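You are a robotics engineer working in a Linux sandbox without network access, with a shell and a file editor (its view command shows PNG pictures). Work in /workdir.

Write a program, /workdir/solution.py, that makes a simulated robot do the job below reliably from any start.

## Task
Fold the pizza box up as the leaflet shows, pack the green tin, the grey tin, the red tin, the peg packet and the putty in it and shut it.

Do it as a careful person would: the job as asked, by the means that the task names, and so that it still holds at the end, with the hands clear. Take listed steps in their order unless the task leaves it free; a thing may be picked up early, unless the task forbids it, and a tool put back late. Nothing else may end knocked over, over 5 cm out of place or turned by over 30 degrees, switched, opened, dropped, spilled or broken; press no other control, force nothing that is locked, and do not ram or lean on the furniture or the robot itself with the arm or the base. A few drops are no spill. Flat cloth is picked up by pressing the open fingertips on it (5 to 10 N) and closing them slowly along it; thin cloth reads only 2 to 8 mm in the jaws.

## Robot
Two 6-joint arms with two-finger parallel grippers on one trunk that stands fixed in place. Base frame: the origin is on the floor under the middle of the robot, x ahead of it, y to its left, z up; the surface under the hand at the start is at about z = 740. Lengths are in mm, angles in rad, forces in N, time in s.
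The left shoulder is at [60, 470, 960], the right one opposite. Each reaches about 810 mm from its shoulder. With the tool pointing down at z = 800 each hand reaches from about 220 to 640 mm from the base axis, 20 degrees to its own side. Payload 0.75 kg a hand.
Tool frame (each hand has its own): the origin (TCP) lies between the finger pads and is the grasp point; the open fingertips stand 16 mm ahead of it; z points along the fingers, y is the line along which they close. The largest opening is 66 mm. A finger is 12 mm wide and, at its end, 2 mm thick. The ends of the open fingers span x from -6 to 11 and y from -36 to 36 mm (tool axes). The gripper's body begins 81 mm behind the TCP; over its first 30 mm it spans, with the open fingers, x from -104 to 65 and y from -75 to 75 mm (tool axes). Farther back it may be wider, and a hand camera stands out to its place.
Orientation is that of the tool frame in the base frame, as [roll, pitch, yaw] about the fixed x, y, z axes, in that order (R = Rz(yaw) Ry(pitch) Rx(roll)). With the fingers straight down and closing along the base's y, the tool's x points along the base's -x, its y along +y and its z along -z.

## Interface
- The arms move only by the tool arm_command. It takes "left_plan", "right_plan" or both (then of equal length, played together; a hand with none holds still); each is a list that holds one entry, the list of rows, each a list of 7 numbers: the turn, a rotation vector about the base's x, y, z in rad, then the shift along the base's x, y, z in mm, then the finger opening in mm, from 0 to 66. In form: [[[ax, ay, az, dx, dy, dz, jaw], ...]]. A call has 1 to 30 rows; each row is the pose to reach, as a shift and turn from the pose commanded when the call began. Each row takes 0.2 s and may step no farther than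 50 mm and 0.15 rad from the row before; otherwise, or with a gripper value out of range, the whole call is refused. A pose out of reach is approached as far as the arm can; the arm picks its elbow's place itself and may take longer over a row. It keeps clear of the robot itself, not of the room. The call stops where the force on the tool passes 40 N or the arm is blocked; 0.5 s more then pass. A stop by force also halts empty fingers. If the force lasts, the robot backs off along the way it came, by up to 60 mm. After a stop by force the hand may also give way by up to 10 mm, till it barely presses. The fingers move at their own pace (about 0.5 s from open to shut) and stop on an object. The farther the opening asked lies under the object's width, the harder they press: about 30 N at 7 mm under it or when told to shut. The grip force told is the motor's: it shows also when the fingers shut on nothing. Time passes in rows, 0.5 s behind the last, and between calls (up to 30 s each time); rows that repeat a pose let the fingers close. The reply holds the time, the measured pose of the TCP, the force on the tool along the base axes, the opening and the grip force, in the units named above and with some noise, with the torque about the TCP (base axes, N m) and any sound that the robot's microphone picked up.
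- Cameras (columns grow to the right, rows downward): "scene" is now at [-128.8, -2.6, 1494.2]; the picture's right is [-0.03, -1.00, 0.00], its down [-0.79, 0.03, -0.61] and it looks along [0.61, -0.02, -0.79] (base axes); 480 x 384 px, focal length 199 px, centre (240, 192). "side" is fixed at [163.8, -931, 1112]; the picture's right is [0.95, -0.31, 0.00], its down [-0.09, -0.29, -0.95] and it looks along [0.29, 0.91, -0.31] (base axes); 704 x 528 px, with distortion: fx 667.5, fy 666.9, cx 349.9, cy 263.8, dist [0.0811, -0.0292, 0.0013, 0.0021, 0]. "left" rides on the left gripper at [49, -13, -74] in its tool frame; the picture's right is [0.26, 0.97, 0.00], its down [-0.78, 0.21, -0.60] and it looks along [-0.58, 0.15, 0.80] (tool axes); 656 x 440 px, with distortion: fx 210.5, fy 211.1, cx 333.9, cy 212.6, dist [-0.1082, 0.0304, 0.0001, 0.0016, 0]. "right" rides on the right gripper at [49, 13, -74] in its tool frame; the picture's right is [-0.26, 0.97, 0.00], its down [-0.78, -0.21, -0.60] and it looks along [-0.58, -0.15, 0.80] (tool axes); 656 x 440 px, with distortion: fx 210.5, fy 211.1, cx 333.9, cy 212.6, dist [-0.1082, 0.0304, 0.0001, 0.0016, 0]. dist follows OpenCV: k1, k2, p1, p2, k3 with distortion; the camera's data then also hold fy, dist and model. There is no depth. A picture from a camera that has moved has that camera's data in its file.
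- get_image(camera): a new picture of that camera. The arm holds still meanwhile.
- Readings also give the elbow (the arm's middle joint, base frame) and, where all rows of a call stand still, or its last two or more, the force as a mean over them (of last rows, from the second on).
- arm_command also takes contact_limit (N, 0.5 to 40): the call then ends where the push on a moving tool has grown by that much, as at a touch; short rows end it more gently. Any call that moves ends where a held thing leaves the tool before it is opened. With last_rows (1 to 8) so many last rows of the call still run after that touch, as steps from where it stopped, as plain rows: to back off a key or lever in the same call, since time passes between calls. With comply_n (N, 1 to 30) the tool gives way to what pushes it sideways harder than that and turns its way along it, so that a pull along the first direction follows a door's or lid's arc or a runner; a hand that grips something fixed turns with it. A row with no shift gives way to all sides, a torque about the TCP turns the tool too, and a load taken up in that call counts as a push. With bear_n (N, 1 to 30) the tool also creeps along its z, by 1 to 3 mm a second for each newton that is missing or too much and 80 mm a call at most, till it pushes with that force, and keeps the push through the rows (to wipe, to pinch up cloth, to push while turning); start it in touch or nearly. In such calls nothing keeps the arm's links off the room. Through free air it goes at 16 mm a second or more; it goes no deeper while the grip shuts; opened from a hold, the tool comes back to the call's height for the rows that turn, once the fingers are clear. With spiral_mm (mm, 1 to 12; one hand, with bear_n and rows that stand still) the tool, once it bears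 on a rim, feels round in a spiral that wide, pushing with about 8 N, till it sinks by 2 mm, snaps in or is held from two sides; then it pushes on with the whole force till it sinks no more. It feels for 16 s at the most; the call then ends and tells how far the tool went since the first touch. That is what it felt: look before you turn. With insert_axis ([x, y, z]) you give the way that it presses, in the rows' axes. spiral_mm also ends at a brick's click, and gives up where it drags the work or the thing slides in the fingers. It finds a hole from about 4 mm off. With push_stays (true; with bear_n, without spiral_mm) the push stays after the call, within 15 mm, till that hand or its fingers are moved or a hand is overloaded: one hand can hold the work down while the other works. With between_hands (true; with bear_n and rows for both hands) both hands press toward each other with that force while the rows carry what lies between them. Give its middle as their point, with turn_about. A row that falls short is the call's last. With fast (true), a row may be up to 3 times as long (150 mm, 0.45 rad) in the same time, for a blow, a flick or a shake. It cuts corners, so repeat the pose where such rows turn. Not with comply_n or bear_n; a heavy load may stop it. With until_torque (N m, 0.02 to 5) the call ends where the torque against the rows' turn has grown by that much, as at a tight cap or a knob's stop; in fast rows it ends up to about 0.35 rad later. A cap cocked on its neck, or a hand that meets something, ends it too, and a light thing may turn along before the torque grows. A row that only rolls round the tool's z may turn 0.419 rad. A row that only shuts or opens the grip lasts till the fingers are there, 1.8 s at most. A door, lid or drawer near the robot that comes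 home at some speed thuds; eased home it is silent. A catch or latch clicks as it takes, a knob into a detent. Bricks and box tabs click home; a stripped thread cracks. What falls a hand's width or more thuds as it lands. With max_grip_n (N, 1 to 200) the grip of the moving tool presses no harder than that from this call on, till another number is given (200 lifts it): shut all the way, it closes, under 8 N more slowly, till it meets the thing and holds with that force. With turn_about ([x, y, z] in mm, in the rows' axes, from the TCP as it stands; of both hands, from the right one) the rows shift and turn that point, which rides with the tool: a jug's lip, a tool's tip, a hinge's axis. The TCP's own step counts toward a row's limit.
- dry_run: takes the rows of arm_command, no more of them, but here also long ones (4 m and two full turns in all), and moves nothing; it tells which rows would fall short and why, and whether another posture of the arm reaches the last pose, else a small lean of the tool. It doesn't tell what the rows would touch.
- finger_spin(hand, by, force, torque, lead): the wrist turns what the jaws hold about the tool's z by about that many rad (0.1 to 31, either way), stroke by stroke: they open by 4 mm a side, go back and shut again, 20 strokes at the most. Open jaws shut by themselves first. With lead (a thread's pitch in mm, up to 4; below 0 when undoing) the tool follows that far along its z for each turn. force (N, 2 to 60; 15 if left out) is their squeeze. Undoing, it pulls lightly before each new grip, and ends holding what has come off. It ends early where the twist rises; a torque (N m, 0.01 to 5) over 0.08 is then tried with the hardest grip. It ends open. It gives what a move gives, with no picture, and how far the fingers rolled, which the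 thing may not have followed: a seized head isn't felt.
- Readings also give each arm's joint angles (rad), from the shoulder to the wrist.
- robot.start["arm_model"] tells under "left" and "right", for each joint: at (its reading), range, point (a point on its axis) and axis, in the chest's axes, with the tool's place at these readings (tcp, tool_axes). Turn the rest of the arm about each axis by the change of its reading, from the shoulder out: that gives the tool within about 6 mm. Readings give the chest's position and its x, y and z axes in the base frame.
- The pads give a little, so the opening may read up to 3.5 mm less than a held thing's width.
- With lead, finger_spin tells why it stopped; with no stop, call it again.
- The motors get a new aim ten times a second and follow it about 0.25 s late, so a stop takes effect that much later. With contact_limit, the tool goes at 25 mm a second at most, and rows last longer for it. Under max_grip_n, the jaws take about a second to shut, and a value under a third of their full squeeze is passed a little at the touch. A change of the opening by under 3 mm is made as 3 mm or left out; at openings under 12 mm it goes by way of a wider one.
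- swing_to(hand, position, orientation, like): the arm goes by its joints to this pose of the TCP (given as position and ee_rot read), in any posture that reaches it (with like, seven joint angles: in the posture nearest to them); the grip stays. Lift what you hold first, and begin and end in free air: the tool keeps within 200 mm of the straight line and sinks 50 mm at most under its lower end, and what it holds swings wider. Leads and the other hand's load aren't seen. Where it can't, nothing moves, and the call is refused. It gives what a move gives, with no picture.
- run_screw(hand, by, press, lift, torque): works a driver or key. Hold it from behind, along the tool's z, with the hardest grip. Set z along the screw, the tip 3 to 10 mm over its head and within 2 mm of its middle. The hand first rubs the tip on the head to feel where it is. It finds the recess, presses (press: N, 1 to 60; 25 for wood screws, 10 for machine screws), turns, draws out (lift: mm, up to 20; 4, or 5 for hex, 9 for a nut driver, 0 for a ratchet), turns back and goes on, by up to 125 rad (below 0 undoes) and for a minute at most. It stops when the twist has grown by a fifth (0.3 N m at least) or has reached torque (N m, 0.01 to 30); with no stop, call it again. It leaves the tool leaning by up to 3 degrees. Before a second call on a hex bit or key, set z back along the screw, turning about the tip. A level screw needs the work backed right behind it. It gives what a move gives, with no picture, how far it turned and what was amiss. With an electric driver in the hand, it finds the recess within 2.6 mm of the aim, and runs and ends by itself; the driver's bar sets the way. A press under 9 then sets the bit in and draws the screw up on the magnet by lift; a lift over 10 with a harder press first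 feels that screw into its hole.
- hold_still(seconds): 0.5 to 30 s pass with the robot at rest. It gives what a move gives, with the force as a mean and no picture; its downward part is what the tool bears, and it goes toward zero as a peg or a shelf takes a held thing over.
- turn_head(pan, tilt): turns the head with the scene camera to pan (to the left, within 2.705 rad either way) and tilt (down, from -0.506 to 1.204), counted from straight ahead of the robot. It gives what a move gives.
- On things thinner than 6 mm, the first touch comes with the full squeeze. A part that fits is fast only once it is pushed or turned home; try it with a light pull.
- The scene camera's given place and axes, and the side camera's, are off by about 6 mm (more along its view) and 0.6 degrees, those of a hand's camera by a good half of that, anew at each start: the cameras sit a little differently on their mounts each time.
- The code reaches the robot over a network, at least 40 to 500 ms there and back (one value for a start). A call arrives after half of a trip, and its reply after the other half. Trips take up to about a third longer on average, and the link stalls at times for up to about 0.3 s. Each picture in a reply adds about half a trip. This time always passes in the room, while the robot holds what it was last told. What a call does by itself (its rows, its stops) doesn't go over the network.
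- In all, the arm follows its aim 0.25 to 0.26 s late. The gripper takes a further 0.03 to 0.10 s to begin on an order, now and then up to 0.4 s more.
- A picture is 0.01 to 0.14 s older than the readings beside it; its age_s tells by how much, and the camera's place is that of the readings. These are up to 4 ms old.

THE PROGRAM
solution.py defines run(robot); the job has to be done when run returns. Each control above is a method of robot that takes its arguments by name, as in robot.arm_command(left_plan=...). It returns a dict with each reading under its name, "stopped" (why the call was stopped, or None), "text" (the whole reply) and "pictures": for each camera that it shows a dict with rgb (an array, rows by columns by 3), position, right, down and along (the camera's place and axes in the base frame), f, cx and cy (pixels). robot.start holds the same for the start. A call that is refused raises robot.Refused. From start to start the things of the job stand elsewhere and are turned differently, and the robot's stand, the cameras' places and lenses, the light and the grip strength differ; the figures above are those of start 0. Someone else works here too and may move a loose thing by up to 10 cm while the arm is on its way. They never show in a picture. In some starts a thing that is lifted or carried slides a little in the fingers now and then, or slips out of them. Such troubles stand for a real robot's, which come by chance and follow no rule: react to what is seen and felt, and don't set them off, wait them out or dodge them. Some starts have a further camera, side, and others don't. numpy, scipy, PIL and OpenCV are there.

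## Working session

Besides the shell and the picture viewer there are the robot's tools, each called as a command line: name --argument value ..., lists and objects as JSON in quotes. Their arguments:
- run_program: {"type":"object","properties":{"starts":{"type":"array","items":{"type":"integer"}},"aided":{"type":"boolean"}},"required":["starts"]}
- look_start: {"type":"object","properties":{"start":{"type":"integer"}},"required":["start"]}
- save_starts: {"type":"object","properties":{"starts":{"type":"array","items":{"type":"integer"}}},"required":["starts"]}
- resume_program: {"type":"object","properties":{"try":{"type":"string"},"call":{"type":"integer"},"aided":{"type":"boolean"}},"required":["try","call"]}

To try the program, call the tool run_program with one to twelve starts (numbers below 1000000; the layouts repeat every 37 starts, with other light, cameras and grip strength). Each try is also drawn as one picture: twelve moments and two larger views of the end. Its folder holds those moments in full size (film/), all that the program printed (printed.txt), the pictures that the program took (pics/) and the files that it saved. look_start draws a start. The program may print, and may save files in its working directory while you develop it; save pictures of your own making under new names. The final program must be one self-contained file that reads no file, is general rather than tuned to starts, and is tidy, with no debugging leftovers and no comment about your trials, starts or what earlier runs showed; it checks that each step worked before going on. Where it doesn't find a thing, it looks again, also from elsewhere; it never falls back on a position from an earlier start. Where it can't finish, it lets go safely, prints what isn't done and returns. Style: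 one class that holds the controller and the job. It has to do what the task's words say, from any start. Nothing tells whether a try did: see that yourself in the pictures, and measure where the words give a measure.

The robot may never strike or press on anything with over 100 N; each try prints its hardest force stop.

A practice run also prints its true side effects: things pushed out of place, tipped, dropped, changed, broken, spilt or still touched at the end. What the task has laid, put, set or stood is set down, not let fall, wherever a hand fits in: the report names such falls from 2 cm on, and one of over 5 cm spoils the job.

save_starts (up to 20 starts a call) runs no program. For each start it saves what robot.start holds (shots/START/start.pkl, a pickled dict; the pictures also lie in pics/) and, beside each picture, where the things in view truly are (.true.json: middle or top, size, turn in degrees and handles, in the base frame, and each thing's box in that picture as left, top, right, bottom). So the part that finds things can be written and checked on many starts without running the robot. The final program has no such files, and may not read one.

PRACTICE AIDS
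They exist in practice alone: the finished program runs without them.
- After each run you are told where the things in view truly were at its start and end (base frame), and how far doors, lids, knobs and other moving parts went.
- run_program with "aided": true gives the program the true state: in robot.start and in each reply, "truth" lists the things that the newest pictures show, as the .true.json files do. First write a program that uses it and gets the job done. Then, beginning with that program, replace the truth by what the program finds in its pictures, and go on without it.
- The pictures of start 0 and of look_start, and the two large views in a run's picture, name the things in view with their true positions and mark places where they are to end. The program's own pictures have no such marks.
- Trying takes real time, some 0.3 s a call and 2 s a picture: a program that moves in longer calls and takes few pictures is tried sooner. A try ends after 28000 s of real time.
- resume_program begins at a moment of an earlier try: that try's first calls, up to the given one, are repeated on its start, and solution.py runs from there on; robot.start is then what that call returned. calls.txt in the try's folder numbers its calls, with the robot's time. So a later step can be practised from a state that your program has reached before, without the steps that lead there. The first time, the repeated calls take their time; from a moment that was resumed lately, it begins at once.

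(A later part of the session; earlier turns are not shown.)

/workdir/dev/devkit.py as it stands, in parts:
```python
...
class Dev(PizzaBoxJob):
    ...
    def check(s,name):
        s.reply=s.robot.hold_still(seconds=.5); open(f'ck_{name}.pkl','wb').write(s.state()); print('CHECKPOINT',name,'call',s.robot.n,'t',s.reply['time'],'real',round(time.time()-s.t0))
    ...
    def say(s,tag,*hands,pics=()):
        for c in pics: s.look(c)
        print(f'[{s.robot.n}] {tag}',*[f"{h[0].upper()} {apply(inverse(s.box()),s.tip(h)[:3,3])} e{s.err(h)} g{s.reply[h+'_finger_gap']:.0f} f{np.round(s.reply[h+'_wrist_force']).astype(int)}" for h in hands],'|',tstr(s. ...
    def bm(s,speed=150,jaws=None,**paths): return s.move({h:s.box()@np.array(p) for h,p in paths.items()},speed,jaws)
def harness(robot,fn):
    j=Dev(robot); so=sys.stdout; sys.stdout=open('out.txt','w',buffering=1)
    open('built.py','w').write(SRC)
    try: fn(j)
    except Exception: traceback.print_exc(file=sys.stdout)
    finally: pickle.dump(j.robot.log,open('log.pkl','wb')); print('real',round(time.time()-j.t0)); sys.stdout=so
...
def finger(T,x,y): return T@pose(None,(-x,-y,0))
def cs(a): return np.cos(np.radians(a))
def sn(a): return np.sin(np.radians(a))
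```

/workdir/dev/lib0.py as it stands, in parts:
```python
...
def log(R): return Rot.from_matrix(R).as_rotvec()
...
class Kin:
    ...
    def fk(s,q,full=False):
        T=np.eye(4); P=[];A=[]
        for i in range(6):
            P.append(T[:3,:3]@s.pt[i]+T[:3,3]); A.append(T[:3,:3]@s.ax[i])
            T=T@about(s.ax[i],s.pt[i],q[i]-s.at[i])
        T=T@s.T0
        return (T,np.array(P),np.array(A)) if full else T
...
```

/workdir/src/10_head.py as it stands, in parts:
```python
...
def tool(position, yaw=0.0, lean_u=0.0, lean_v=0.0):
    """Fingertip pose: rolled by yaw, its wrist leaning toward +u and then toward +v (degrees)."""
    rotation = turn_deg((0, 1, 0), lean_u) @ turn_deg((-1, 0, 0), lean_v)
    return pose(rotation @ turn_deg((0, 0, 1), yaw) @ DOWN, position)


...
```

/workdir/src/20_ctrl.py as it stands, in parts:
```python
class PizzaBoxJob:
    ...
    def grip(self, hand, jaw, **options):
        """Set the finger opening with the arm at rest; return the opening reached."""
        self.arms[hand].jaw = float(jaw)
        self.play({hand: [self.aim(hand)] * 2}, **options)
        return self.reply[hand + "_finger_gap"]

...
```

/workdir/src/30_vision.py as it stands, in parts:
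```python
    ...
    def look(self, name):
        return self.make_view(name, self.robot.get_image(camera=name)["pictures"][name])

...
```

```bash
cd /workdir && cat src/30_vision.py src/90_main.py dev/devkit.py solution.py o dev/sheet.py
```

```text
    # ------------------------------------------------------------ seeing
    def make_view(self, name, picture):
        colour = cv2.GaussianBlur(np.asarray(picture["rgb"], np.float32), (0, 0), 0.7)
        total = colour.sum(2)
        tan = (colour[..., 0] - colour[..., 2]) / (total + 20)
        dark = ((total < 0.5 * np.percentile(total, 90)) & (tan < 0.1)).astype(np.uint8)
        dark = cv2.dilate(cv2.morphologyEx(dark, cv2.MORPH_OPEN, np.ones((7, 7))), np.ones((7, 7)))
        left, _, right = np.linalg.svd(np.c_[picture["right"], picture["down"], picture["along"]])
        told = pose(left @ right, picture["position"])
        joints = None
        if name in HANDS:
            joints = self.nominal_joints(name, told @ inverse(camera_mount(name)))
        return SimpleNamespace(
            name=name, colour=colour, light=total / 3, tan=tan, dark=dark.astype(np.float32),
            told=told, joints=joints, dist=np.array(picture.get("dist", np.zeros(5)), float),
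            lens=np.array([[picture["f"], 0, picture["cx"]],
                           [0, picture.get("fy", picture["f"]), picture["cy"]], [0, 0, 1]], float))

    def look(self, name):
        return self.make_view(name, self.robot.get_image(camera=name)["pictures"][name])

    def camera(self, view):
        """The calibrated pose of the camera when it took this view."""
        error = self.errors[view.name]
        mount = pose(turn(error[-3:]), error[-6:-3])
        if view.name in HANDS:
            return self.tip_at(view.name, view.joints) @ camera_mount(view.name) @ mount
        return view.told @ mount

    def box(self):
        return on_table(self.place)

    def find_blank(self, views):
        """Match the blank's shape against a plan view of card colour; tell how well it fits."""
        cell = 5.0
        x, y = np.meshgrid(np.arange(-150, 900, cell), np.arange(-750, 750, cell), indexing="ij")
        grid = np.stack([x, y, np.full_like(x, TABLE_Z + CARD)], axis=-1)
        votes, weights = np.zeros_like(x), np.zeros_like(x)
        for view in views:
            pixels, seen = project(view, self.camera(view), grid)
            seen &= (sample(view.dark, pixels) < 0.5) & (x > STAND_X - 40)
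            tan = sample(view.tan, pixels)
            table = seen & (x < 620) & (np.abs(y + 100) < 300)
            if table.sum() > 500:
                white, card = np.percentile(tan[table], [15, 85])
                weight = seen * (0.3 if view.name in HANDS else 1.0)
                votes += weight * np.clip((tan - white) / max(card - white, 0.08) * 4 - 2.6, -1, 1)
                weights += weight
        plan = (votes / np.maximum(weights, 0.5)).astype(np.float32)
        span = np.arange(-84, 85) * cell
        local = np.stack(np.meshgrid(span, span, indexing="ij"), axis=-1)
        inside = on_blank(local).astype(np.float32)
        shape = 2.5 * inside - 1.5 * cv2.dilate(inside, np.ones((13, 13)))
        best = -np.inf
        for degrees in range(-60, 61, 2):
            spin = cv2.getRotationMatrix2D((84, 84), degrees, 1)
            score = cv2.matchTemplate(plan, cv2.warpAffine(shape, spin, shape.shape), cv2.TM_CCORR)
            if score.max() > best:
                best = score.max()
                i, j = np.unravel_index(score.argmax(), score.shape)
                self.place = np.array([x[i + 84, 0], y[0, j + 84], np.radians(degrees)])
        return best / inside.sum()

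    def blank_edges(self, view, reach):
        """Points of the flat blank's rim (box frame), where the view shows them, and normals."""
        camera = inverse(self.box()) @ self.camera(view)
        points, normals = BLANK_RIM[0].copy(), BLANK_RIM[1]
        points[:, 2] = np.where(((camera[:3, 3] - points) * normals).sum(1) > 0, 0.0, CARD)
        pixels, across, seen = image_normals(view, camera, points, normals,
                                             np.cross(normals, (0, 0, 1)))
        points, pixels, across = points[seen], pixels[seen], across[seen]
        offsets = np.arange(-reach - 3, reach + 3.01, 0.5)
        line = pixels[:, None] + across[:, None] * offsets[:, None]
        tan = sample(view.tan, line)
        strength = (tan[:, :-4] - tan[:, 4:]) * (sample(view.dark, line)[:, 2:-2] < 0.5)
        offset, peak = strongest_step(strength, offsets[2:-2], reach)
        good = peak > 0.035
        return points[good], (pixels + across * offset[:, None])[good], across[good]

    def fingertip_pixels(self, views):
        """The corners of the two open fingertips, which stay dark in all views of a hand."""
        bright = np.percentile([view.colour.max(2) for view in views], 75, axis=0)
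        expected = project(views[0], camera_mount(views[0].name), TIP_CORNERS)[0]
        corners = []
        for (column, row), side in zip((expected - 25).astype(int), (-1, 1)):
            patch = cv2.resize(bright[row:row + 50, column:column + 50], None, fx=4, fy=4,
                               interpolation=cv2.INTER_CUBIC)
            dark = patch < np.percentile(patch, [3, 70]).mean()
            _, labels, stats, _ = cv2.connectedComponentsWithStats(dark.astype(np.uint8))
            ys, xs = np.nonzero(labels == 1 + stats[1:, cv2.CC_STAT_AREA].argmax())
            k = np.argmin(ys + 0.5 * side * xs)
            corners.append([column + (xs[k] - 1.5) / 4, row + (ys[k] - 2.5) / 4])
        return np.array(corners)

    def calibrate(self, views):
        """Fit the arms' and cameras' errors and the blank's place to the blank's rim in all
        views; return for each camera the number of rim points that fit and their share."""
        names = list(self.errors)
        spread = np.concatenate([ARM_SPREAD if n in HANDS else CAMERA_SPREAD for n in names]
                                + [[200, 200, 1]])
        values = np.concatenate([self.errors[n] for n in names] + [self.place])
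        ends = np.cumsum([len(self.errors[n]) for n in names])
        *parts, self.place = np.split(values, ends)
        self.errors = dict(zip(names, parts))
        *slots, place_slots = np.split(np.arange(len(values)), ends)
        slots = dict(zip(names, slots))
        prior = np.r_[np.zeros(ends[-1]), self.place]
        own = {hand: [view for view in views if view.name == hand] for hand in HANDS}
        corners = {hand: self.fingertip_pixels(own[hand]) for hand in HANDS}

        def rim_misfit(view, points, pixels, across):
            shown = project(view, inverse(self.box()) @ self.camera(view), points)[0]
            return ((shown - pixels) * across).sum(1)

        def tip_misfit(view):
            mount = inverse(self.tip_at(view.name, view.joints)) @ self.camera(view)
            return (project(view, mount, TIP_CORNERS)[0] - corners[view.name]).ravel()

        for reach in (30, 20, 12, 7, 4, 3, 3):
            terms = [(rim_misfit, (view, *self.blank_edges(
                view, max(3, reach / 4) if view.name == "scene" else reach)), 1.0, reach / 4)
                for view in views]
            terms += [(tip_misfit, (own[hand][0],), 10.0, reach) for hand in HANDS]
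            for _ in range(3):
                normal = np.diag(reach / 3 / spread ** 2)
                slope = normal @ (values - prior)
                for misfit, args, weight, scale in terms:
                    free = np.r_[slots[args[0].name], place_slots]
                    residual, columns = misfit(*args), []
                    for k in free:
                        values[k] += spread[k] * 1e-4
                        columns.append((misfit(*args) - residual) / (spread[k] * 1e-4))
                        values[k] -= spread[k] * 1e-4
                    jacobian = np.array(columns)
                    weighted = jacobian * weight / (1 + (residual / scale) ** 2) ** 1.5
                    normal[np.ix_(free, free)] += weighted @ jacobian.T
                    slope[free] += weighted @ residual
                values -= np.linalg.solve(normal, slope)
        fits = {name: np.concatenate([np.abs(misfit(*args)) < 1 for misfit, args, _, _ in terms
                                      if args[0].name == name]) for name in HANDS}
        return {name: (int(fit.sum()), float(fit.mean())) for name, fit in fits.items()}

    def survey(self):
        """Find the blank, look at it from several postures and calibrate both arms on it."""
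        views = [self.make_view(*item) for item in self.robot.start["pictures"].items()]
        self.find_blank(views)
        for hand in HANDS:
            self.swing(hand, shifted(self.tip(hand), (0, 0, -30)))
        stations = (  # v of each hand, then u, height, yaw and leans, mirrored for the right hand
            (110, -230, -10, 190, 0, -12, 10), (190, -120, 40, 130, -80, 0, 25),
            (50, -290, 70, 140, -150, 12, 30), (150, -200, 90, 90, -60, -25, 35),
            (30, -300, 0, 100, 40, -20, 25), (180, -130, -20, 120, -30, 18, 15))
        for v_left, v_right, u, height, yaw, lean_u, lean_v in stations:
            goals = {}
            for (hand, s), v in zip(HANDS.items(), (v_left, v_right)):
                position = apply(self.box(), (u, v, height))
                position[0] = max(position[0], STAND_X + 100)
                goals[hand] = self.reachable(hand, tool(position, s * yaw, lean_u, s * lean_v))
            self.move({hand: [goal, goal] for hand, goal in goals.items()})
            views += [self.look(hand) for hand in HANDS]
        self.find_blank(views)
        return self.calibrate(views), views


def run(robot):
    PizzaBoxJob(robot).run()
"""dev harness: builds the program from src/, adds logging + checkpoints."""
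import glob, pickle, os, time, json, sys, traceback
SRC=''.join(open(f).read() for f in sorted(glob.glob('/workdir/src/*.py')))
_p=f'/tmp/built_{os.getpid()}.py'; open(_p,'w').write(SRC)
exec(compile(SRC,_p,'exec'))
np.set_printoptions(suppress=True,linewidth=200,precision=1)
TN={'front wall':'front','wall top':'top','inner wall':'inner','back wall':'back','lid':'lid','lid flap':'flap'}
for a,b in(('left','far'),('right','near')):
    TN.update({a+' side':b+' side',a+' front ear':b+' front ear',a+' back ear':b+' back ear',a+' lid wing':b+' wing'})
SH={n:''.join(w[0] for w in n.split()).upper() if ' ' in n else n for n in PANELS}
def tangles(truth): return {TN[t['name'][10:]]:t['now'] for t in truth or [] if t['name'][10:] in TN and 'now' in t}
def tstr(truth):
    b=[t for t in truth or [] if t['name']=='pizza box']
    s='box %.0f %.0f %.0f y%.0f t%s '%(*b[0]['centre'],(b[0]['yaw'])%360-180,b[0]['tilt']) if b else ''
    return s+' '.join('%s=%.0f'%(SH[n],a) for n,a in sorted(tangles(truth).items()) if abs(a)>=1)
class Spy:
    def __init__(s,robot,n=0): s._r=robot; s.Refused=robot.Refused; s.start=robot.start; s.n=n; s.log=[]; s.truth=robot.start.get('truth'); s.job=None
    def __getattr__(s,name):
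        def f(**kw):
            s.n+=1; r=getattr(s._r,name)(**kw); s.truth=r.get('truth')
            s.log.append((s.n,name,kw,{k:v for k,v in r.items() if k!='pictures'},s.job.state() if s.job and name=='get_image' else None))
            if r.get('stopped'): print('  !! call',s.n,'stopped:',r['stopped'])
            for k in r:
                if not k.startswith(('left','right','chest','head','stop')) and k not in('stopped','text','time','truth','pictures','taken'): print('  ** call',s.n,k,r[k])
            return r
        return f
class Dev(PizzaBoxJob):
    def __init__(s,robot):
        s.t0=time.time()
        if robot.start['time']>0.01:
            path=open('/workdir/dev/resume.txt').read().strip(); d=pickle.load(open(path,'rb'))
            s.robot=Spy(robot,d.pop('_n')); s.__dict__.update(d); s.reply=robot.start if 'left_position' in robot.start else d['reply']; s.resumed=True
        else: super().__init__(Spy(robot)); s.resumed=False
        s.robot.job=s
    def state(s): return pickle.dumps(dict({k:v for k,v in s.__dict__.items() if k not in('robot','t0','reply')},_n=s.robot.n,reply={k:v for k,v in s.reply.items() if k!='pictures'}))
    def check(s,name):
        s.reply=s.robot.hold_still(seconds=.5); open(f'ck_{name}.pkl','wb').write(s.state()); print('CHECKPOINT',name,'call',s.robot.n,'t',s.reply['time'],'real',round(time.time()-s.t0))
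    def err(s,h): return s.box()[:3,:3].T@(s.tip(h)[:3,3]-s.aim(h)[:3,3])
    def say(s,tag,*hands,pics=()):
        for c in pics: s.look(c)
        print(f'[{s.robot.n}] {tag}',*[f"{h[0].upper()} {apply(inverse(s.box()),s.tip(h)[:3,3])} e{s.err(h)} g{s.reply[h+'_finger_gap']:.0f} f{np.round(s.reply[h+'_wrist_force']).astype(int)}" for h in hands],'|',tstr(s.robot.truth))
    def bm(s,speed=150,jaws=None,**paths): return s.move({h:s.box()@np.array(p) for h,p in paths.items()},speed,jaws)
def harness(robot,fn):
    j=Dev(robot); so=sys.stdout; sys.stdout=open('out.txt','w',buffering=1)
    open('built.py','w').write(SRC)
    try: fn(j)
    except Exception: traceback.print_exc(file=sys.stdout)
    finally: pickle.dump(j.robot.log,open('log.pkl','wb')); print('real',round(time.time()-j.t0)); sys.stdout=so
def loadpic(path):
    p=json.load(open(path[:-4]+'.json')); p['rgb']=cv2.imread(path)[:,:,::-1].copy(); return p

def finger(T,x,y): return T@pose(None,(-x,-y,0))
def cs(a): return np.cos(np.radians(a))
def sn(a): return np.sin(np.radians(a))
import sys; sys.path.insert(0,'/workdir/dev')
from devkit import *
def exp(j):
    H=lambda w:finger(tool((0,-70,w),90,0,-25),5.3,0)
    j.bm(jaws=dict(right=0),right=H(60)); j.bm(60,right=H(9)); j.bm(30,right=H(-1)); j.look('side'); j.say('hold','right')
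    c0=np.array([361,-26.])-j.place[:2]
    def upd():
        j.place[:2]=np.array([t for t in j.robot.truth if t['name']=='pizza box'][0]['centre'][:2])-c0
    def trial(tag,F,R,press=5):
        upd(); print(tag)
        j.bm(left=F(R+8,0,60)); j.bm(60,left=[F(R+8,0,6),F(R+8,0,-3.5)]); j.say('down','left')
        j.bm(20,left=F(R-press,0,-3)); j.say('in','left')
        for a0,a1 in((0,10),(10,25),(25,45)):
            j.bm(25,left=[F(R-press,a) for a in range(a0+5,a1+1,5)]); j.say('up%d'%a1,'left')
        j.bm(40,left=F(R+15,35)); j.say('rel'); j.bm(left=F(R+15,0,70))
    for lam in(8,30,48):
        trial('inner %d'%lam,lambda r,a,dw=0:finger(tool((0,INNER_V+r*cs(a),r*sn(a)+dw),0,0,lam),0,33.3),50)
        if max(tangles(j.robot.truth).values())>5: break
    trial('side',lambda r,a,dw=0:finger(tool((SIDE_U+r*cs(a),75,r*sn(a)+dw),-90,8,20),5.3,33.3),53)
    j.look('side')
def run(robot): harness(robot,exp)
#!/bin/bash
n=${1:-$(ls /workdir/runs | tail -1 | cut -d_ -f1)}
for d in /workdir/runs/${n}*; do echo "== $d"; cat $d/out.txt; done
"""sheet.py run cam [first last] [cols] : contact sheet of a run's pictures, cropped round the box"""
import sys,glob,cv2,numpy as np,os
sys.path.insert(0,'/workdir/dev')
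from lib0 import project,campose,loadpic
import pickle
run=sys.argv[1]; run=sorted(glob.glob('/workdir/runs/*'))[-1] if run=='-' else sorted(glob.glob(f'/workdir/runs/{run}*'))[0]
cams=sys.argv[2].split(','); sel=sys.argv[3] if len(sys.argv)>3 else '1-9999'; cols=int(sys.argv[4]) if len(sys.argv)>4 else 4
vr=[float(x) for x in sys.argv[5].split(',')] if len(sys.argv)>5 else [-160,215,170]
def want(n): return any(int(r.split('-')[0])<=n<=int(r.split('-')[-1]) for r in sel.split(','))
L=pickle.load(open(run+'/log.pkl','rb')); pics=[e for e in L if e[1]=='get_image']
fs=[f for f in sorted(glob.glob(run+'/pics/*.png'),key=lambda f:int(os.path.basename(f).split('_')[0]))][-len(pics):]
ims=[];W=int(os.environ.get('W',1500))//cols
for f,e in zip(fs,pics):
    c=e[2]['camera']
    if c not in cams or not want(e[0]): continue
    p=loadpic(f); im=p['rgb']
    if c in('side','scene'):
        x,y,a=pickle.loads(e[4])['place']; P=np.array([[x+u*np.cos(a)-v*np.sin(a),y+u*np.sin(a)+v*np.cos(a),740+w] for u in(-150,150) for v in vr[:2] for w in(0,vr[2])])
        uv=project(p,campose(p),P); lo=uv.min(0); hi=uv.max(0); c0=(lo+hi)/2; w=max(hi[0]-lo[0],(hi[1]-lo[1])*4/3)
        k=W/w; im=cv2.warpAffine(im,np.array([[k,0,W/2-k*c0[0]],[0,k,W*3/8-k*c0[1]]]),(W,W*3//4),flags=cv2.INTER_CUBIC)
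    else: im=cv2.resize(im[:,35:621],(W,W*3//4),interpolation=cv2.INTER_AREA)
    im=np.ascontiguousarray((255*(im/255.)**.75).astype(np.uint8)); cv2.putText(im,f'{e[0]} {c}',(4,16),0,.55,(255,0,0),2); ims.append(im)
while len(ims)%cols: ims.append(ims[0]*0)
cv2.imwrite('/workdir/tmp/a.png',np.vstack([np.hstack(ims[i:i+cols]) for i in range(0,len(ims),cols)])[:,:,::-1])
```

View /workdir/start0/pics/000_side.png

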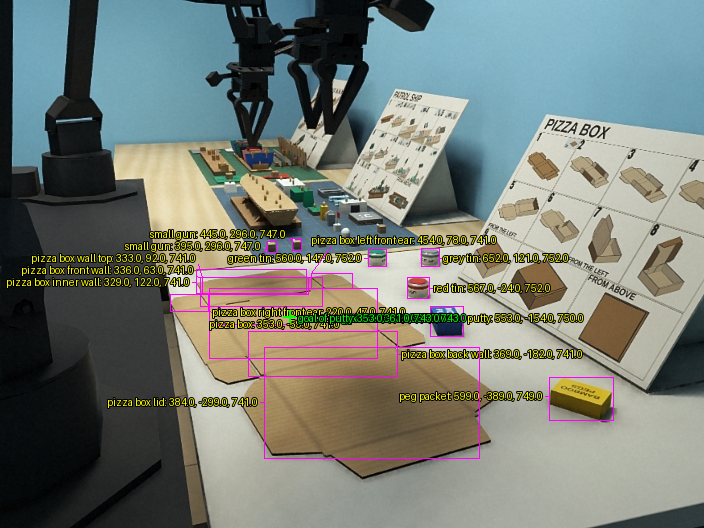

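```bash
cd /workdir && ls runs tmp shots/2 shots/2/pics; ./o 007; python3 -c "
import json
for t in json.load(open('shots/2/pics/'+[f for f in __import__('os').listdir('shots/2/pics') if 'side' in f and 'true' in f][0])): print(t)
"
```

```text
runs:
002_start0
003_start0
003_start2
004_start0
004_start1
004_start3
004_start4
005_start2
006_start2
007_start2

shots/2:
pics
start.pkl

shots/2/pics:
000_left.json
000_left.png
000_left.true.json
000_right.json
000_right.png
000_right.true.json
000_scene.json
000_scene.png
000_scene.true.json
000_side.json
000_side.png
000_side.true.json

tmp:
a.png
b.png
c.png
cal.pkl
cal.py
cal2.py
cal3.py
fing.py
leaf.py
mosaic.png
rect.py
sag.py
sag2.py
sag3.py
sag_004_start1_left.pkl
sag_004_start1_right.pkl
sag_004_start3_left.pkl
sag_004_start3_right.pkl
sag_004_start4_left.pkl
sag_004_start4_right.pkl
tips.py
tips2.py
== /workdir/runs/007_start2
[25] hold R [ -0.7 -61.7   5.4] e[-0.7  3.5  4.2] g0 f[-6 -6 10] | box 363 -24 741 y2 t0 
inner 8
[27] down L [ -0.5 182.3   4.9] e[-0.5  0.9  3.8] g66 f[-3  2 15] | box 363 -24 741 y2 t0 
[28] in L [  0.3 181.9   3.9] e[ 0.3 13.6  2.3] g66 f[-13  18  21] | box 363 -23 741 y2 t0 
[29] up10 L [  0.1 167.5  13. ] e[ 0.1 -0.1  0.5] g66 f[ 1  1 -4] | box 364 -23 741 y2 t0 
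[30] up25 L [  0.4 164.2  23.9] e[0.4 0.1 0.3] g66 f[ 0  2 -2] | box 364 -23 741 y2 t0 
[31] up45 L [  0.8 154.   38.1] e[ 0.8 -1.2  1.7] g66 f[ 0  1 -3] | box 364 -23 741 y2 t0 
[32] rel | box 364 -23 741 y2 t0 
inner 30
[35] down L [  1.7 186.3  17.5] e[1.7 0.8 4.4] g66 f[-8  8 16] | box 364 -23 741 y2 t0 
  !! call 36 stopped: stopped in row 4 (left hand): the force on the tool passed its limit at 40 N (the readings are from after the stop); the commanded pose is now the measured one
[36] in L [  2.7 186.   17.4] e[0. 0. 0.] g66 f[-1  2  4] | box 364 -22 741 y2 t0 
[37] up10 L [ -0.6 172.3  24.7] e[-0.6  0.5  0.2] g66 f[-2 -1 -4] | box 364 -22 741 y2 t0 
[38] up25 L [ -1.1 170.2  35.8] e[-1.1  1.9  0.1] g66 f[-1  1 -6] | box 364 -22 741 y2 t0 
[39] up45 L [ -1.  160.7  46.8] e[-1.   1.4 -1.7] g66 f[ 0  1 -5] | box 365 -22 741 y2 t0 
[40] rel | box 365 -22 741 y2 t0 
inner 48
[43] down L [  0.  195.3  25.6] e[0.  3.3 4.4] g65 f[-10  11  21] | box 365 -22 741 y2 t0 
  !! call 44 stopped: stopped in row 4 (left hand): the force on the tool passed its limit at 44 N (the readings are from after the stop); the commanded pose is now the measured one
[44] in L [  0.6 194.9  25.9] e[0. 0. 0.] g66 f[-1  0  4] | box 365 -22 741 y2 t0 
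[45] up10 L [ -1.1 183.   28. ] e[-1.1  4.7 -4.5] g66 f[ 1  2 -4] | box 364 -24 741 y3 t0 
[46] up25 L [  0.2 176.9  41.3] e[ 0.2  2.1 -2.4] g66 f[ 0  1 -4] | box 364 -25 742 y3 t0 
[47] up45 L [ -1.  166.1  53.7] e[-1.   0.3 -2.8] g66 f[-1  0 -4] | box 364 -25 742 y3 t0 
[48] rel | box 364 -25 742 y3 t0 
side
[51] down L [118.3  70.    6.5] e[-1.5  0.   3.6] g65 f[-10  10  10] | box 364 -25 742 y3 t0 
[52] in L [112.3  71.8   6. ] e[5.5 1.8 2.6] g66 f[10 -6 -2] | box 364 -25 742 y3 t0 
[53] up10 L [104.8  70.1  13.8] e[-1.2  0.1 -1. ] g66 f[ 8 -6 -4] | box 360 -26 742 y3 t0 
[54] up25 L [101.9  71.2  25.9] e[-0.3  1.2 -0.8] g66 f[ 9 -6 -4] | box 360 -26 742 y3 t0 
[55] up45 L [91.3 70.7 39. ] e[-1.4  0.7 -1.4] g66 f[ 9 -8 -3] | box 360 -26 742 y3 t0 
[56] rel | box 360 -26 742 y3 t0 
real 64
time_s
things
```

```bash
cd /workdir && python3 -c "
import json
for t in json.load(open('shots/2/pics/000_side.true.json'))['things']: print(t)
"; ls runs/006_start2/pics runs/007_start2/pics; cat runs/005_start2/calls.txt | tail -5
```

```text
{'name': 'pizza box', 'centre': [361.0, -26.0, 741.0], 'size': [183.0, 193.0, 3.0], 'yaw': -178.0, 'tilt': 0, 'foot_top_z': [740.0, 743.0], 'box': [242, 257, 394, 334]}
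{'name': 'green tin', 'centre': [562.0, 15.0, 752.0], 'size': [33.0, 33.0, 24.0], 'yaw': 104.0, 'tilt': 0, 'foot_top_z': [740.0, 764.0], 'box': [417, 249, 438, 270]}
{'name': 'pizza box inside', 'top': [361.0, -28.0, 743.0], 'size': [156.0, 156.0], 'yaw': -178.0}
{'name': 'grey tin', 'centre': [579.0, 99.0, 752.0], 'size': [33.0, 33.0, 24.0], 'yaw': 154.0, 'tilt': 0, 'foot_top_z': [740.0, 764.0], 'box': [408, 229, 429, 248]}
{'name': 'red tin', 'centre': [635.0, 72.0, 752.0], 'size': [33.0, 33.0, 24.0], 'yaw': 96.0, 'tilt': 0, 'foot_top_z': [740.0, 764.0], 'box': [444, 231, 464, 251]}
{'name': 'peg packet', 'centre': [601.0, -87.0, 749.0], 'size': [53.0, 36.0, 18.0], 'yaw': 168.0, 'tilt': 0, 'foot_top_z': [740.0, 758.0], 'box': [457, 275, 498, 298]}
{'name': 'putty', 'centre': [592.0, -183.0, 750.0], 'size': [58.0, 34.0, 20.0], 'yaw': 64.0, 'tilt': 0, 'foot_top_z': [740.0, 760.0], 'box': [489, 300, 517, 336]}
{'name': 'pizza box inner wall', 'centre': [354.0, 156.0, 741.0], 'handles': [[353.0, 175.0, 741.0]], 'moves': 'turns', 'axis': [1.0, 0.04, 0.0], 'pivot': [355.0, 130.0, 741.0], 'now': -0.0, 'shut_open': [90.0, 0.0], 'box': [237, 233, 339, 257]}
{'name': 'pizza box wall top', 'centre': [355.0, 127.0, 741.0], 'moves': 'turns', 'axis': [1.0, 0.04, 0.0], 'pivot': [355.0, 124.0, 741.0], 'now': -0.0, 'shut_open': [90.0, 0.0], 'box': [239, 244, 340, 259]}
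{'name': 'pizza box front wall', 'centre': [356.0, 97.0, 741.0], 'moves': 'turns', 'axis': [1.0, 0.04, 0.0], 'pivot': [357.0, 71.0, 741.0], 'now': -0.0, 'shut_open': [90.0, 0.0], 'box': [238, 245, 352, 273]}
{'name': 'pizza box right front ear', 'centre': [238.0, 92.0, 741.0], 'handles': [[242.0, 114.0, 741.0]], 'moves': 'turns', 'axis': [1.0, 0.04, 0.0], 'pivot': [239.0, 62.0, 741.0], 'now': -0.0, 'shut_open': [90.0, 0.0], 'box': [208, 258, 242, 277]}
{'name': 'pizza box back wall', 'centre': [366.0, -149.0, 741.0], 'moves': 'turns', 'axis': [-1.0, -0.04, 0.0], 'pivot': [365.0, -122.0, 741.0], 'now': -0.0, 'shut_open': [90.0, 0.0], 'box': [266, 313, 408, 357]}
{'name': 'pizza box right back ear', 'centre': [248.0, -153.0, 741.0], 'handles': [[254.0, -176.0, 741.0]], 'moves': 'turns', 'axis': [-1.0, -0.04, 0.0], 'pivot': [247.0, -124.0, 741.0], 'now': 0.0, 'shut_open': [90.0, 0.0], 'box': [227, 333, 272, 364]}
{'name': 'pizza box left front ear', 'centre': [474.0, 101.0, 741.0], 'handles': [[463.0, 124.0, 741.0]], 'moves': 'turns', 'axis': [1.0, 0.04, 0.0], 'pivot': [476.0, 72.0, 741.0], 'now': -0.0, 'shut_open': [90.0, 0.0], 'box': [343, 241, 380, 258]}
{'name': 'pizza box right side', 'centre': [243.0, -31.0, 741.0], 'moves': 'turns', 'axis': [-0.04, 1.0, 0.0], 'pivot': [270.0, -30.0, 741.0], 'now': 0.0, 'shut_open': [90.0, 0.0], 'box': [210, 273, 266, 341]}
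{'name': 'pizza box lid', 'centre': [371.0, -267.0, 741.0], 'moves': 'turns', 'axis': [-1.0, -0.04, 0.0], 'pivot': [368.0, -175.0, 741.0], 'now': 0.0, 'shut_open': [90.0, 0.0], 'box': [277, 332, 470, 455]}
runs/006_start2/pics:
035_side.json
035_side.png
037_left.json
037_left.png
042_side.json
042_side.png
044_side.json
044_side.png
048_side.json
048_side.png
053_side.json
053_side.png
059_side.json
059_side.png
065_side.json
065_side.png
072_side.json
072_side.png

runs/007_start2/pics:
032_side.json
032_side.png
074_side.json
074_side.png
33 51.9 s arm_command
34 53.5 s arm_command
35 54.7 s arm_command
36 56.8 s arm_command
37 58.2 s arm_command
```

```bash
cd /workdir && cat > solution.py <<'EOF'
import sys; sys.path.insert(0,'/workdir/dev')
from devkit import *
def exp(j):
    H=lambda w:finger(tool((-50,-10,w),90,-10,-15),5.3,0)
    j.bm(jaws=dict(right=0),right=H(60)); j.bm(60,right=H(9)); j.bm(30,right=H(-2)); j.look('side'); j.say('hold','right')
    R=53
    def F(r,a,dw=0,g=66): return finger(tool((SIDE_U+r*cs(a),20,r*sn(a)+dw),-90,6,35),5.3,g/2+.3)
    j.bm(left=F(R+8,0,60)); j.bm(60,left=F(R+8,0,6)); j.bm(20,left=F(R+8,0,-1.5)); j.say('down','left',pics=['left','side'])
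    j.grip('left',42); j.say('in','left','right',pics=['left','side'])
    for a0,a1,d0,d1,sp in((0,4,4,4,5),(4,10,4,4,10),(10,25,4,4,25),(25,45,4,5,25),(45,70,5,9,25),(70,90,9,15,25)):
        j.bm(sp,left=[F(R-d,a,-1.5,42) for a,d in zip(np.linspace(a0,a1,5)[1:],np.linspace(d0,d1,5)[1:])]); j.say('up%d'%a1,'left')
    j.look('side'); j.check('up')
    j.bm(40,left=F(R+15,35,0,42)); j.say('rel'); j.bm(left=F(R+15,0,70)); j.say('rel')
    j.robot.hold_still(seconds=5); j.say('later',pics=['side'])
def run(robot): harness(robot,exp)
EOF
cat dev/resume.txt
```

```text
/workdir/runs/005_start2/ck_cal.pkl
```

resume_program --try "005_start2" --call 21 --aided true

```text
start 2: the program ran to its end; ended at 67 s after 24 calls; force stops 0; side effects: pz box is still touched; picture: runs/008_start2/film.png
truly, at the start (base frame, mm): pizza box middle [361.0, -26.0, 741.0], turned -178.0 degrees; green tin middle [562.0, 15.0, 752.0], turned 104.0 degrees; pizza box inside top [361.0, -28.0, 743.0], turned -178.0 degrees; grey tin middle [579.0, 99.0, 752.0], turned 154.0 degrees; red tin middle [635.0, 72.0, 752.0], turned 96.0 degrees; peg packet middle [601.0, -87.0, 749.0], turned 168.0 degrees; putty middle [592.0, -183.0, 750.0], turned 64.0 degrees; pizza box inner wall middle [354.0, 156.0, 741.0], turned to -0.0 degrees (shut 90.0, open 0.0); pizza box wall top middle [355.0, 127.0, 741.0], turned to -0.0 degrees (shut 90.0, open 0.0); pizza box front wall middle [356.0, 97.0, 741.0], turned to -0.0 degrees (shut 90.0, open 0.0); pizza box right front ear middle [238.0, 92.0, 741.0], turned to -0.0 degrees (shut 90.0, open 0.0); pizza box back wall middle [366.0, -149.0, 741.0], turned to -0.0 degrees (shut 90.0, open 0.0); pizza box right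 back ear middle [248.0, -153.0, 741.0], turned to 0.0 degrees (shut 90.0, open 0.0); pizza box left front ear middle [474.0, 101.0, 741.0], turned to -0.0 degrees (shut 90.0, open 0.0); pizza box right side middle [243.0, -31.0, 741.0], turned to 0.0 degrees (shut 90.0, open 0.0); pizza box lid middle [371.0, -267.0, 741.0], turned to 0.0 degrees (shut 90.0, open 0.0)
truly, at the end (base frame, mm): pizza box middle [363.0, -20.0, 741.0], turned -177.0 degrees; green tin middle [562.0, 15.0, 752.0], turned 104.0 degrees; pizza box inside top [363.0, -22.0, 743.0], turned -177.0 degrees; grey tin middle [579.0, 99.0, 752.0], turned 154.0 degrees; red tin middle [635.0, 72.0, 752.0], turned 96.0 degrees; peg packet middle [601.0, -87.0, 749.0], turned 168.0 degrees; putty middle [592.0, -183.0, 750.0], turned 64.0 degrees; pizza box right side middle [245.0, -26.0, 742.0], turned to 0.1 degrees (shut 90.0, open 0.0); pizza box left side middle [481.0, -14.0, 742.0], turned to 1.1 degrees (shut 90.0, open 0.0); pizza box back wall middle [369.0, -143.0, 741.0], turned to 0.0 degrees (shut 90.0, open 0.0); pizza box right back ear middle [251.0, -148.0, 742.0], turned to 0.0 degrees (shut 90.0, open 0.0); pizza box front wall middle [357.0, 103.0, 742.0], turned to 0.0 degrees (shut 90.0, open 0.0); pizza box right front ear middle [239.0, 97.0, 742.0], turned to -0.0 degrees (shut 90.0, open 0.0); pizza box left front ear middle [475.0, 108.0, 742.0], turned to -0.0 degrees (shut 90.0, open 0.0); pizza box left back ear middle [487.0, -137.0, 742.0], turned to 0.0 degrees (shut 90.0, open 0.0); pizza box wall top middle [355.0, 133.0, 742.0], turned to -0.0 degrees (shut 90.0, open 0.0)
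truly, parts that move: pizza box inner wall turns from 90 (shut) to 0 (open) degrees: -0 at the start, -0 to -0 on the way, -0 at the end; pizza box wall top turns from 90 (shut) to 0 (open) degrees: -0 at the start, -0 to -0 on the way, -0 at the end; pizza box front wall turns from 90 (shut) to 0 (open) degrees: -0 at the start, -0 to -0 on the way, 0 at the end; pizza box right front ear turns from 90 (shut) to 0 (open) degrees: -0 at the start, -0 to -0 on the way, -0 at the end; pizza box back wall turns from 90 (shut) to 0 (open) degrees: -0 at the start, -0 to -0 on the way, 0 at the end; pizza box right back ear turns from 90 (shut) to 0 (open) degrees: 0 at the start, 0 to 0 on the way, 0 at the end; pizza box left front ear turns from 90 (shut) to 0 (open) degrees: -0 at the start, -0 to -0 on the way, -0 at the end; pizza box right side turns from 90 (shut) to 0 (open) degrees: 0 at the start, 0 to 0.1 on the way, 0.1 at the end
```

```bash
cd /workdir && ./o && python3 dev/sheet.py - side,left 1-999 3
```

```text
== /workdir/runs/008_start2
[25] hold R [-51.8  -1.2   4.6] e[-1.6  3.7  5.2] g0 f[-5 -8 11] | box 363 -23 741 y2 t0 
[30] down L [119.9  15.4   6.8] e[ 0.2 -0.3  1.8] g66 f[-10   8   6] | box 363 -23 741 y2 t0 
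[33] in L [124.9  17.3   6.5] e[5.2 1.6 1.5] g42 f[-6  6  3] R [-51.3   0.6   4.6] e[-1.1  5.5  5.2] g0 f[-4 -6  8] | box 363 -22 741 y2 t0 
[34] up4 L [124.4  18.5   7.1] e[ 4.9  2.9 -0.1] g42 f[11 -8 -5] | box 363 -21 741 y3 t0 FS=1
[35] up10 L [118.3  15.4  11.9] e[-0.6 -0.3 -0.4] g42 f[ 8 -6 -4] | box 362 -21 741 y3 t0 FS=1
[36] up25 L [116.2  16.1  24.1] e[ 1.2  0.5 -0.3] g42 f[ 9 -7 -5] | box 362 -21 741 y3 t0 FS=1
[37] up45 L [104.8  15.3  38.5] e[ 0.3 -0.3  0.8] g42 f[ 8 -6 -3] | box 363 -20 741 y3 t0 FS=1
[38] up70 L [84.5 15.2 45.6] e[-1.2 -0.5  0.5] g42 f[ 8 -6 -3] | box 363 -20 741 y3 t0 FS=1
[39] up90 L [71.6 15.7 42.2] e[1.  0.1 0.4] g42 f[ 8 -7 -3] | box 363 -20 741 y3 t0 FS=1
CHECKPOINT up call 41 t 57.5 real 42
[42] rel | box 363 -20 741 y3 t0 FS=1
[43] rel | box 363 -20 741 y3 t0 FS=1
[45] later | box 363 -20 741 y3 t0 FS=1
real 55
```

View /workdir/tmp/a.png

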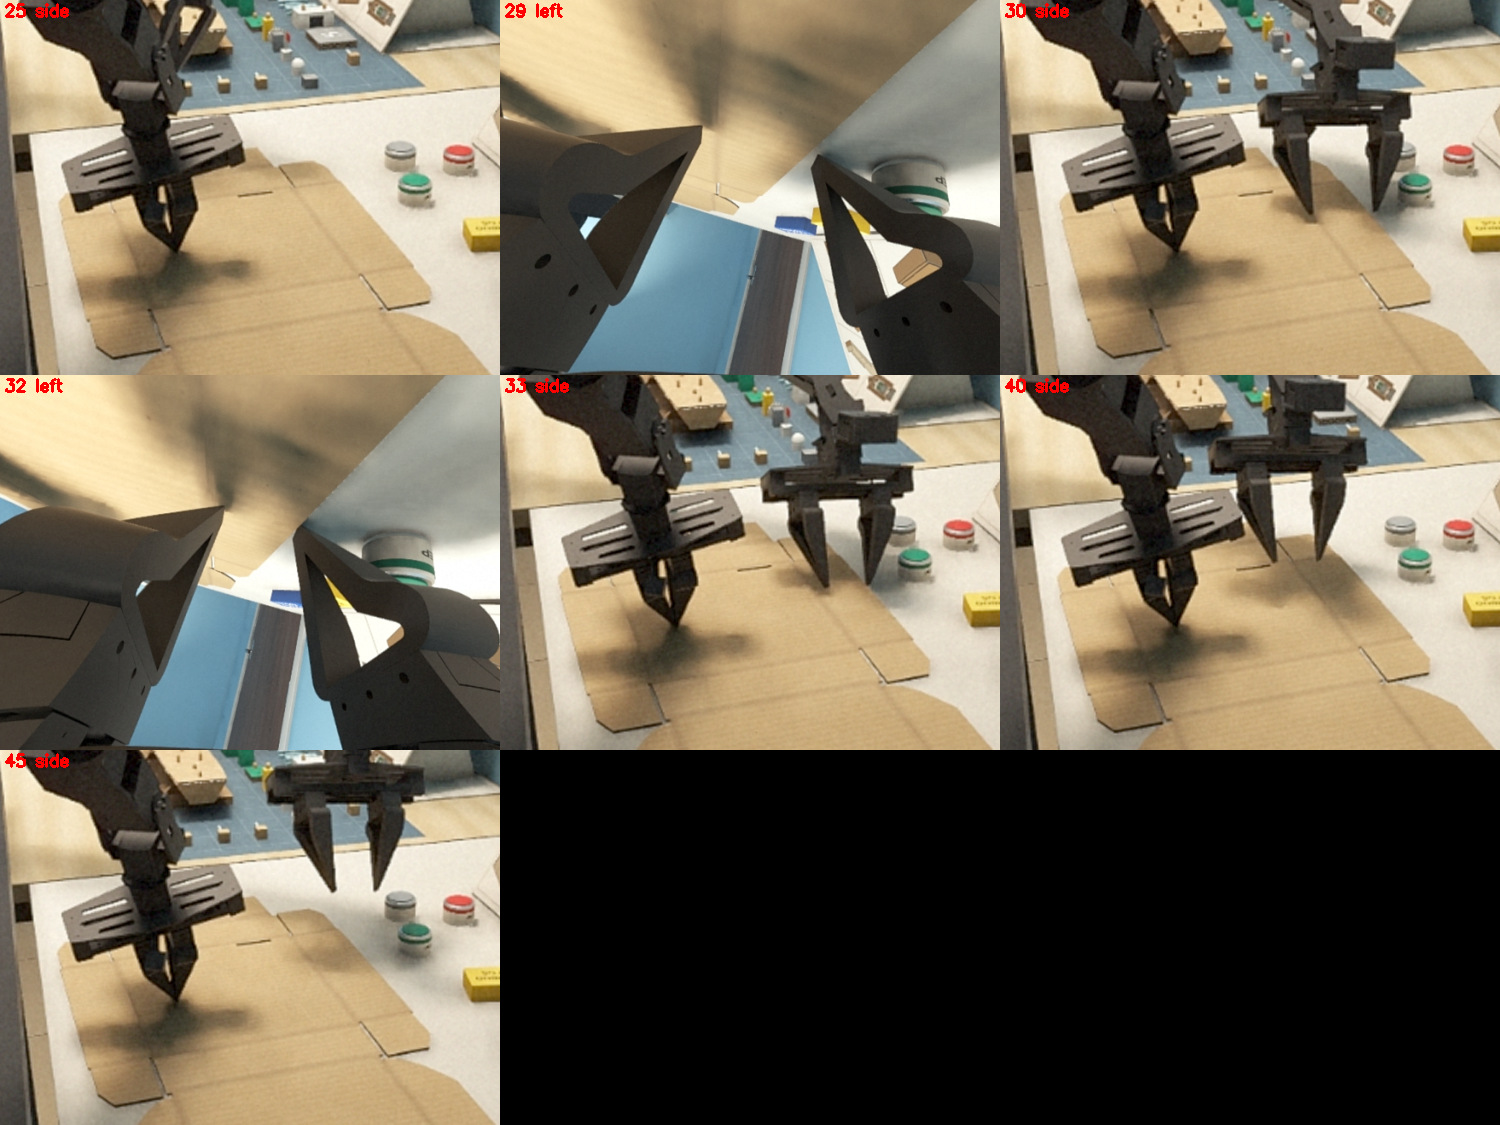

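```bash
cd /workdir && cat tmp/sag2.py | head -40; python3 - <<'EOF'
import pickle
d=pickle.load(open('/workdir/tmp/sag_004_start1_left.pkl','rb')); print(type(d),len(d)); 
import numpy as np
print([np.shape(x) for x in d[:8]])
L=pickle.load(open('/workdir/runs/008_start2/log.pkl','rb'))
print(L[12][3]['text'])
EOF
```

```text
import sys; sys.path.insert(0,'/workdir/dev')
from lib0 import *
from scipy.optimize import least_squares
np.set_printoptions(suppress=True,linewidth=200,precision=1)
def feats(k,q):
    T,P,A=k.fk(q,True)
    pts=[P[2],P[4],P[4]+T[:3,2]*100]
    g=np.array([0,0,-1.])
    # moment arms (m) of unit masses at elbow, wrist, hand about each joint
    M=np.array([[np.cross(p-P[j],g)@A[j]/1000 for p in pts] for j in range(6)])
    M[2:,0]=0; M[3:,1]=0
    return M
for run in ['004_start1','004_start3','004_start4']:
  L=pickle.load(open(f'runs/{run}/log.pkl','rb')); st=L[0][1]
  for h in('left','right'):
    k=Kin(st['arm_model'][h],np.array([0,0,960.]))
    Q=[];C=[];M=[];K=[]
    for e in L[2:]:
        r=e[2]; q=np.array(r[h+'_joint angles'])[J]; qc,er=k.ik(e[1][h],q)
        T=pose(Rot.from_euler('xyz',r[h+'_ee_rot']).as_matrix(),r[h+'_position']); q=k.ik(T,q)[0]
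        Q.append(q);C.append(qc);M.append(feats(k,q));K.append(e[0])
    Q=np.array(Q)*1000;C=np.array(C)*1000;M=np.array(M);hold=np.array([x=='hold' for x in K])
    out=[]
    for j in range(6):
        w={1:[1,0,0],2:[0,1,0]}.get(j,[0,0,1])
        G=M[:,j]@np.array([0.8,0.35,1.0])
        def sim(p):
            o=[]
            for i in range(1,len(Q)):
                c=C[i,j]+p[0]*G[i]+p[3]; f=p[1]+p[2]*abs(G[i]); o.append(np.clip(Q[i-1,j],c-f,c+f))
            return np.array(o)-Q[1:,j]
        s=least_squares(lambda p:np.r_[sim(p),p*0.003],np.array([10,3,0.,0]),loss='soft_l1')
        out.append(f'j{j} {s.x} rms {np.std(sim(s.x)):.1f} G {G.min():.2f}..{G.max():.2f} creep {np.abs(np.diff(Q[:,j]))[hold[1:]].mean():.1f}')
    print(run,h); print('  '+'\n  '.join(out))
    pickle.dump((Q,C,M,K),open(f'tmp/sag_{run}_{h}.pkl','wb'))
<class 'tuple'> 4
[(114, 6), (114, 6), (114, 6, 3), (114,)]
time: 47.1
left_position: [490.9, 10.6, 764.8]
left_ee_rot: [-2.908, 0.6, 1.787]
left_wrist_force: [11.3, -7.5, -5.4]
left_wrist_torque: [-0.09, -0.11, 0.04]
left_finger_gap: 42.0
left_grasp_force: 1.1
left_joint angles: [0.648, 1.086, 0.0, 0.904, 0.707, 0.963, -1.14]
left_elbow: [294.1, 293.0, 1046.9]
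right_position: [311.4, -33.5, 763.7]
right_ee_rot: [-3.016, 0.313, -1.625]
right_wrist_force: [-3.8, -4.7, 7.8]
right_wrist_torque: [-0.09, 0.05, -0.03]
right_finger_gap: 0.0
right_grasp_force: 25.3
right_joint angles: [1.037, 0.641, 0.0, 1.719, 0.068, 0.45, -0.517]
right_elbow: [176.1, -275.0, 1165.1]
left joints allow a turn about the tool's z of: [1.92, -4.189]
chest position: [0.1, 0.1, 959.9]
chest axes: [[1.0, 0.0, 0.0001], [0.0, 1.0, 0.0], [-0.0001, 0.0, 1.0]]
head pan, tilt: [0.052, 0.887]
```

```bash
cd /workdir && cat > tmp/kp.py <<'EOF'
import sys; sys.path.insert(0,'/workdir/dev')
from lib0 import *
np.set_printoptions(suppress=True,linewidth=200,precision=2)
for run in ['004_start1','004_start3','004_start4']:
  L=pickle.load(open(f'runs/{run}/log.pkl','rb')); st=L[0][1]
  for h in('left','right'):
    k=Kin(st['arm_model'][h],np.array([0,0,960.]))
    Q,C,M,K=pickle.load(open(f'tmp/sag_{run}_{h}.pkl','rb'))
    tau=[]
    for e,q in zip(L[2:],Q/1000):
        r=e[2]; T,P,A=k.fk(q,True); F=np.array(r[h+'_wrist_force']); N=np.array(r[h+'_wrist_torque'])
        tau.append([A[j]@(np.cross((T[:3,3]-P[j])/1000,F)+N) for j in range(6)])
    tau=np.array(tau); print(run,h)
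    for j in range(6):
        G=M[:,j]@np.array([0.8,0.35,1.0]); X=np.c_[(Q-C)[:,j]/1000,G,np.ones(len(G))]
        s=np.linalg.lstsq(X,tau[:,j],rcond=1e-6)[0]; print('  j',j,s,'rms %.3f'%np.std(X@s-tau[:,j]),'tau p5,95',np.percentile(tau[:,j],[5,95]))
EOF
python3 tmp/kp.py
```

```text
004_start1 left
  j 0 [21.65  0.    0.  ] rms 0.287 tau p5,95 [-0.44  0.46]
  j 1 [29.45 -0.64  0.25] rms 0.716 tau p5,95 [-1.06  1.6 ]
  j 2 [155.28  -5.75   0.5 ] rms 1.106 tau p5,95 [-2.22  2.4 ]
  j 3 [6.58 0.73 0.03] rms 0.157 tau p5,95 [-0.22  0.27]
  j 4 [62.46 -5.37  0.03] rms 1.018 tau p5,95 [-1.65  1.57]
  j 5 [  7.59 -97.84   0.  ] rms 0.044 tau p5,95 [-0.1   0.09]
004_start1 right
  j 0 [20.58  0.   -0.02] rms 0.506 tau p5,95 [-0.83  0.93]
  j 1 [34.53  0.58 -0.76] rms 0.601 tau p5,95 [-1.    1.51]
  j 2 [161.85  -4.79   0.  ] rms 0.880 tau p5,95 [-2.08  2.27]
  j 3 [21.   -1.31  0.02] rms 0.237 tau p5,95 [-0.39  0.42]
  j 4 [24.75 -2.43 -0.05] rms 1.003 tau p5,95 [-1.6   1.48]
  j 5 [   8.28 -411.45    0.  ] rms 0.048 tau p5,95 [-0.09  0.1 ]
004_start3 left
  j 0 [24.12  0.   -0.01] rms 0.272 tau p5,95 [-0.46  0.44]
  j 1 [23.73 -0.65  0.17] rms 0.521 tau p5,95 [-0.83  0.99]
  j 2 [163.9   -2.02  -0.45] rms 0.685 tau p5,95 [-1.97  2.08]
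  j 3 [12.72  1.55 -0.02] rms 0.165 tau p5,95 [-0.28  0.32]
  j 4 [-25.99   7.43   0.13] rms 0.869 tau p5,95 [-1.36  1.23]
  j 5 [   10.06 -1329.91    -0.01] rms 0.037 tau p5,95 [-0.09  0.09]
004_start3 right
  j 0 [26.    0.   -0.01] rms 0.371 tau p5,95 [-0.63  0.58]
  j 1 [13.05 -1.27  0.79] rms 0.694 tau p5,95 [-0.95  1.23]
  j 2 [174.35  -4.6    0.09] rms 0.884 tau p5,95 [-2.35  2.35]
  j 3 [14.11  0.49 -0.02] rms 0.166 tau p5,95 [-0.28  0.3 ]
  j 4 [41.59  2.56  0.02] rms 1.038 tau p5,95 [-1.6  1.4]
  j 5 [  10.52 -158.68    0.  ] rms 0.043 tau p5,95 [-0.11  0.11]
004_start4 left
  j 0 [21.34 -0.   -0.04] rms 0.326 tau p5,95 [-0.54  0.59]
  j 1 [25.92 -1.18  0.56] rms 0.552 tau p5,95 [-0.84  1.22]
  j 2 [135.2    0.79  -1.48] rms 0.909 tau p5,95 [-1.97  2.17]
  j 3 [13.36 -1.93  0.03] rms 0.178 tau p5,95 [-0.25  0.36]
  j 4 [13.74  4.41 -0.  ] rms 0.929 tau p5,95 [-1.48  1.29]
  j 5 [10.02 35.47  0.  ] rms 0.045 tau p5,95 [-0.1  0.1]
004_start4 right
  j 0 [28.75  0.   -0.1 ] rms 0.430 tau p5,95 [-0.83  0.62]
  j 1 [29.34 -0.94  0.36] rms 0.485 tau p5,95 [-0.68  1.11]
  j 2 [147.99  -4.06   0.02] rms 0.935 tau p5,95 [-1.93  1.85]
  j 3 [10.8  -0.66  0.  ] rms 0.206 tau p5,95 [-0.33  0.31]
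  j 4 [23.31 -0.13 -0.17] rms 0.896 tau p5,95 [-1.46  1.12]
  j 5 [  8.01 -85.67   0.01] rms 0.037 tau p5,95 [-0.08  0.09]
```

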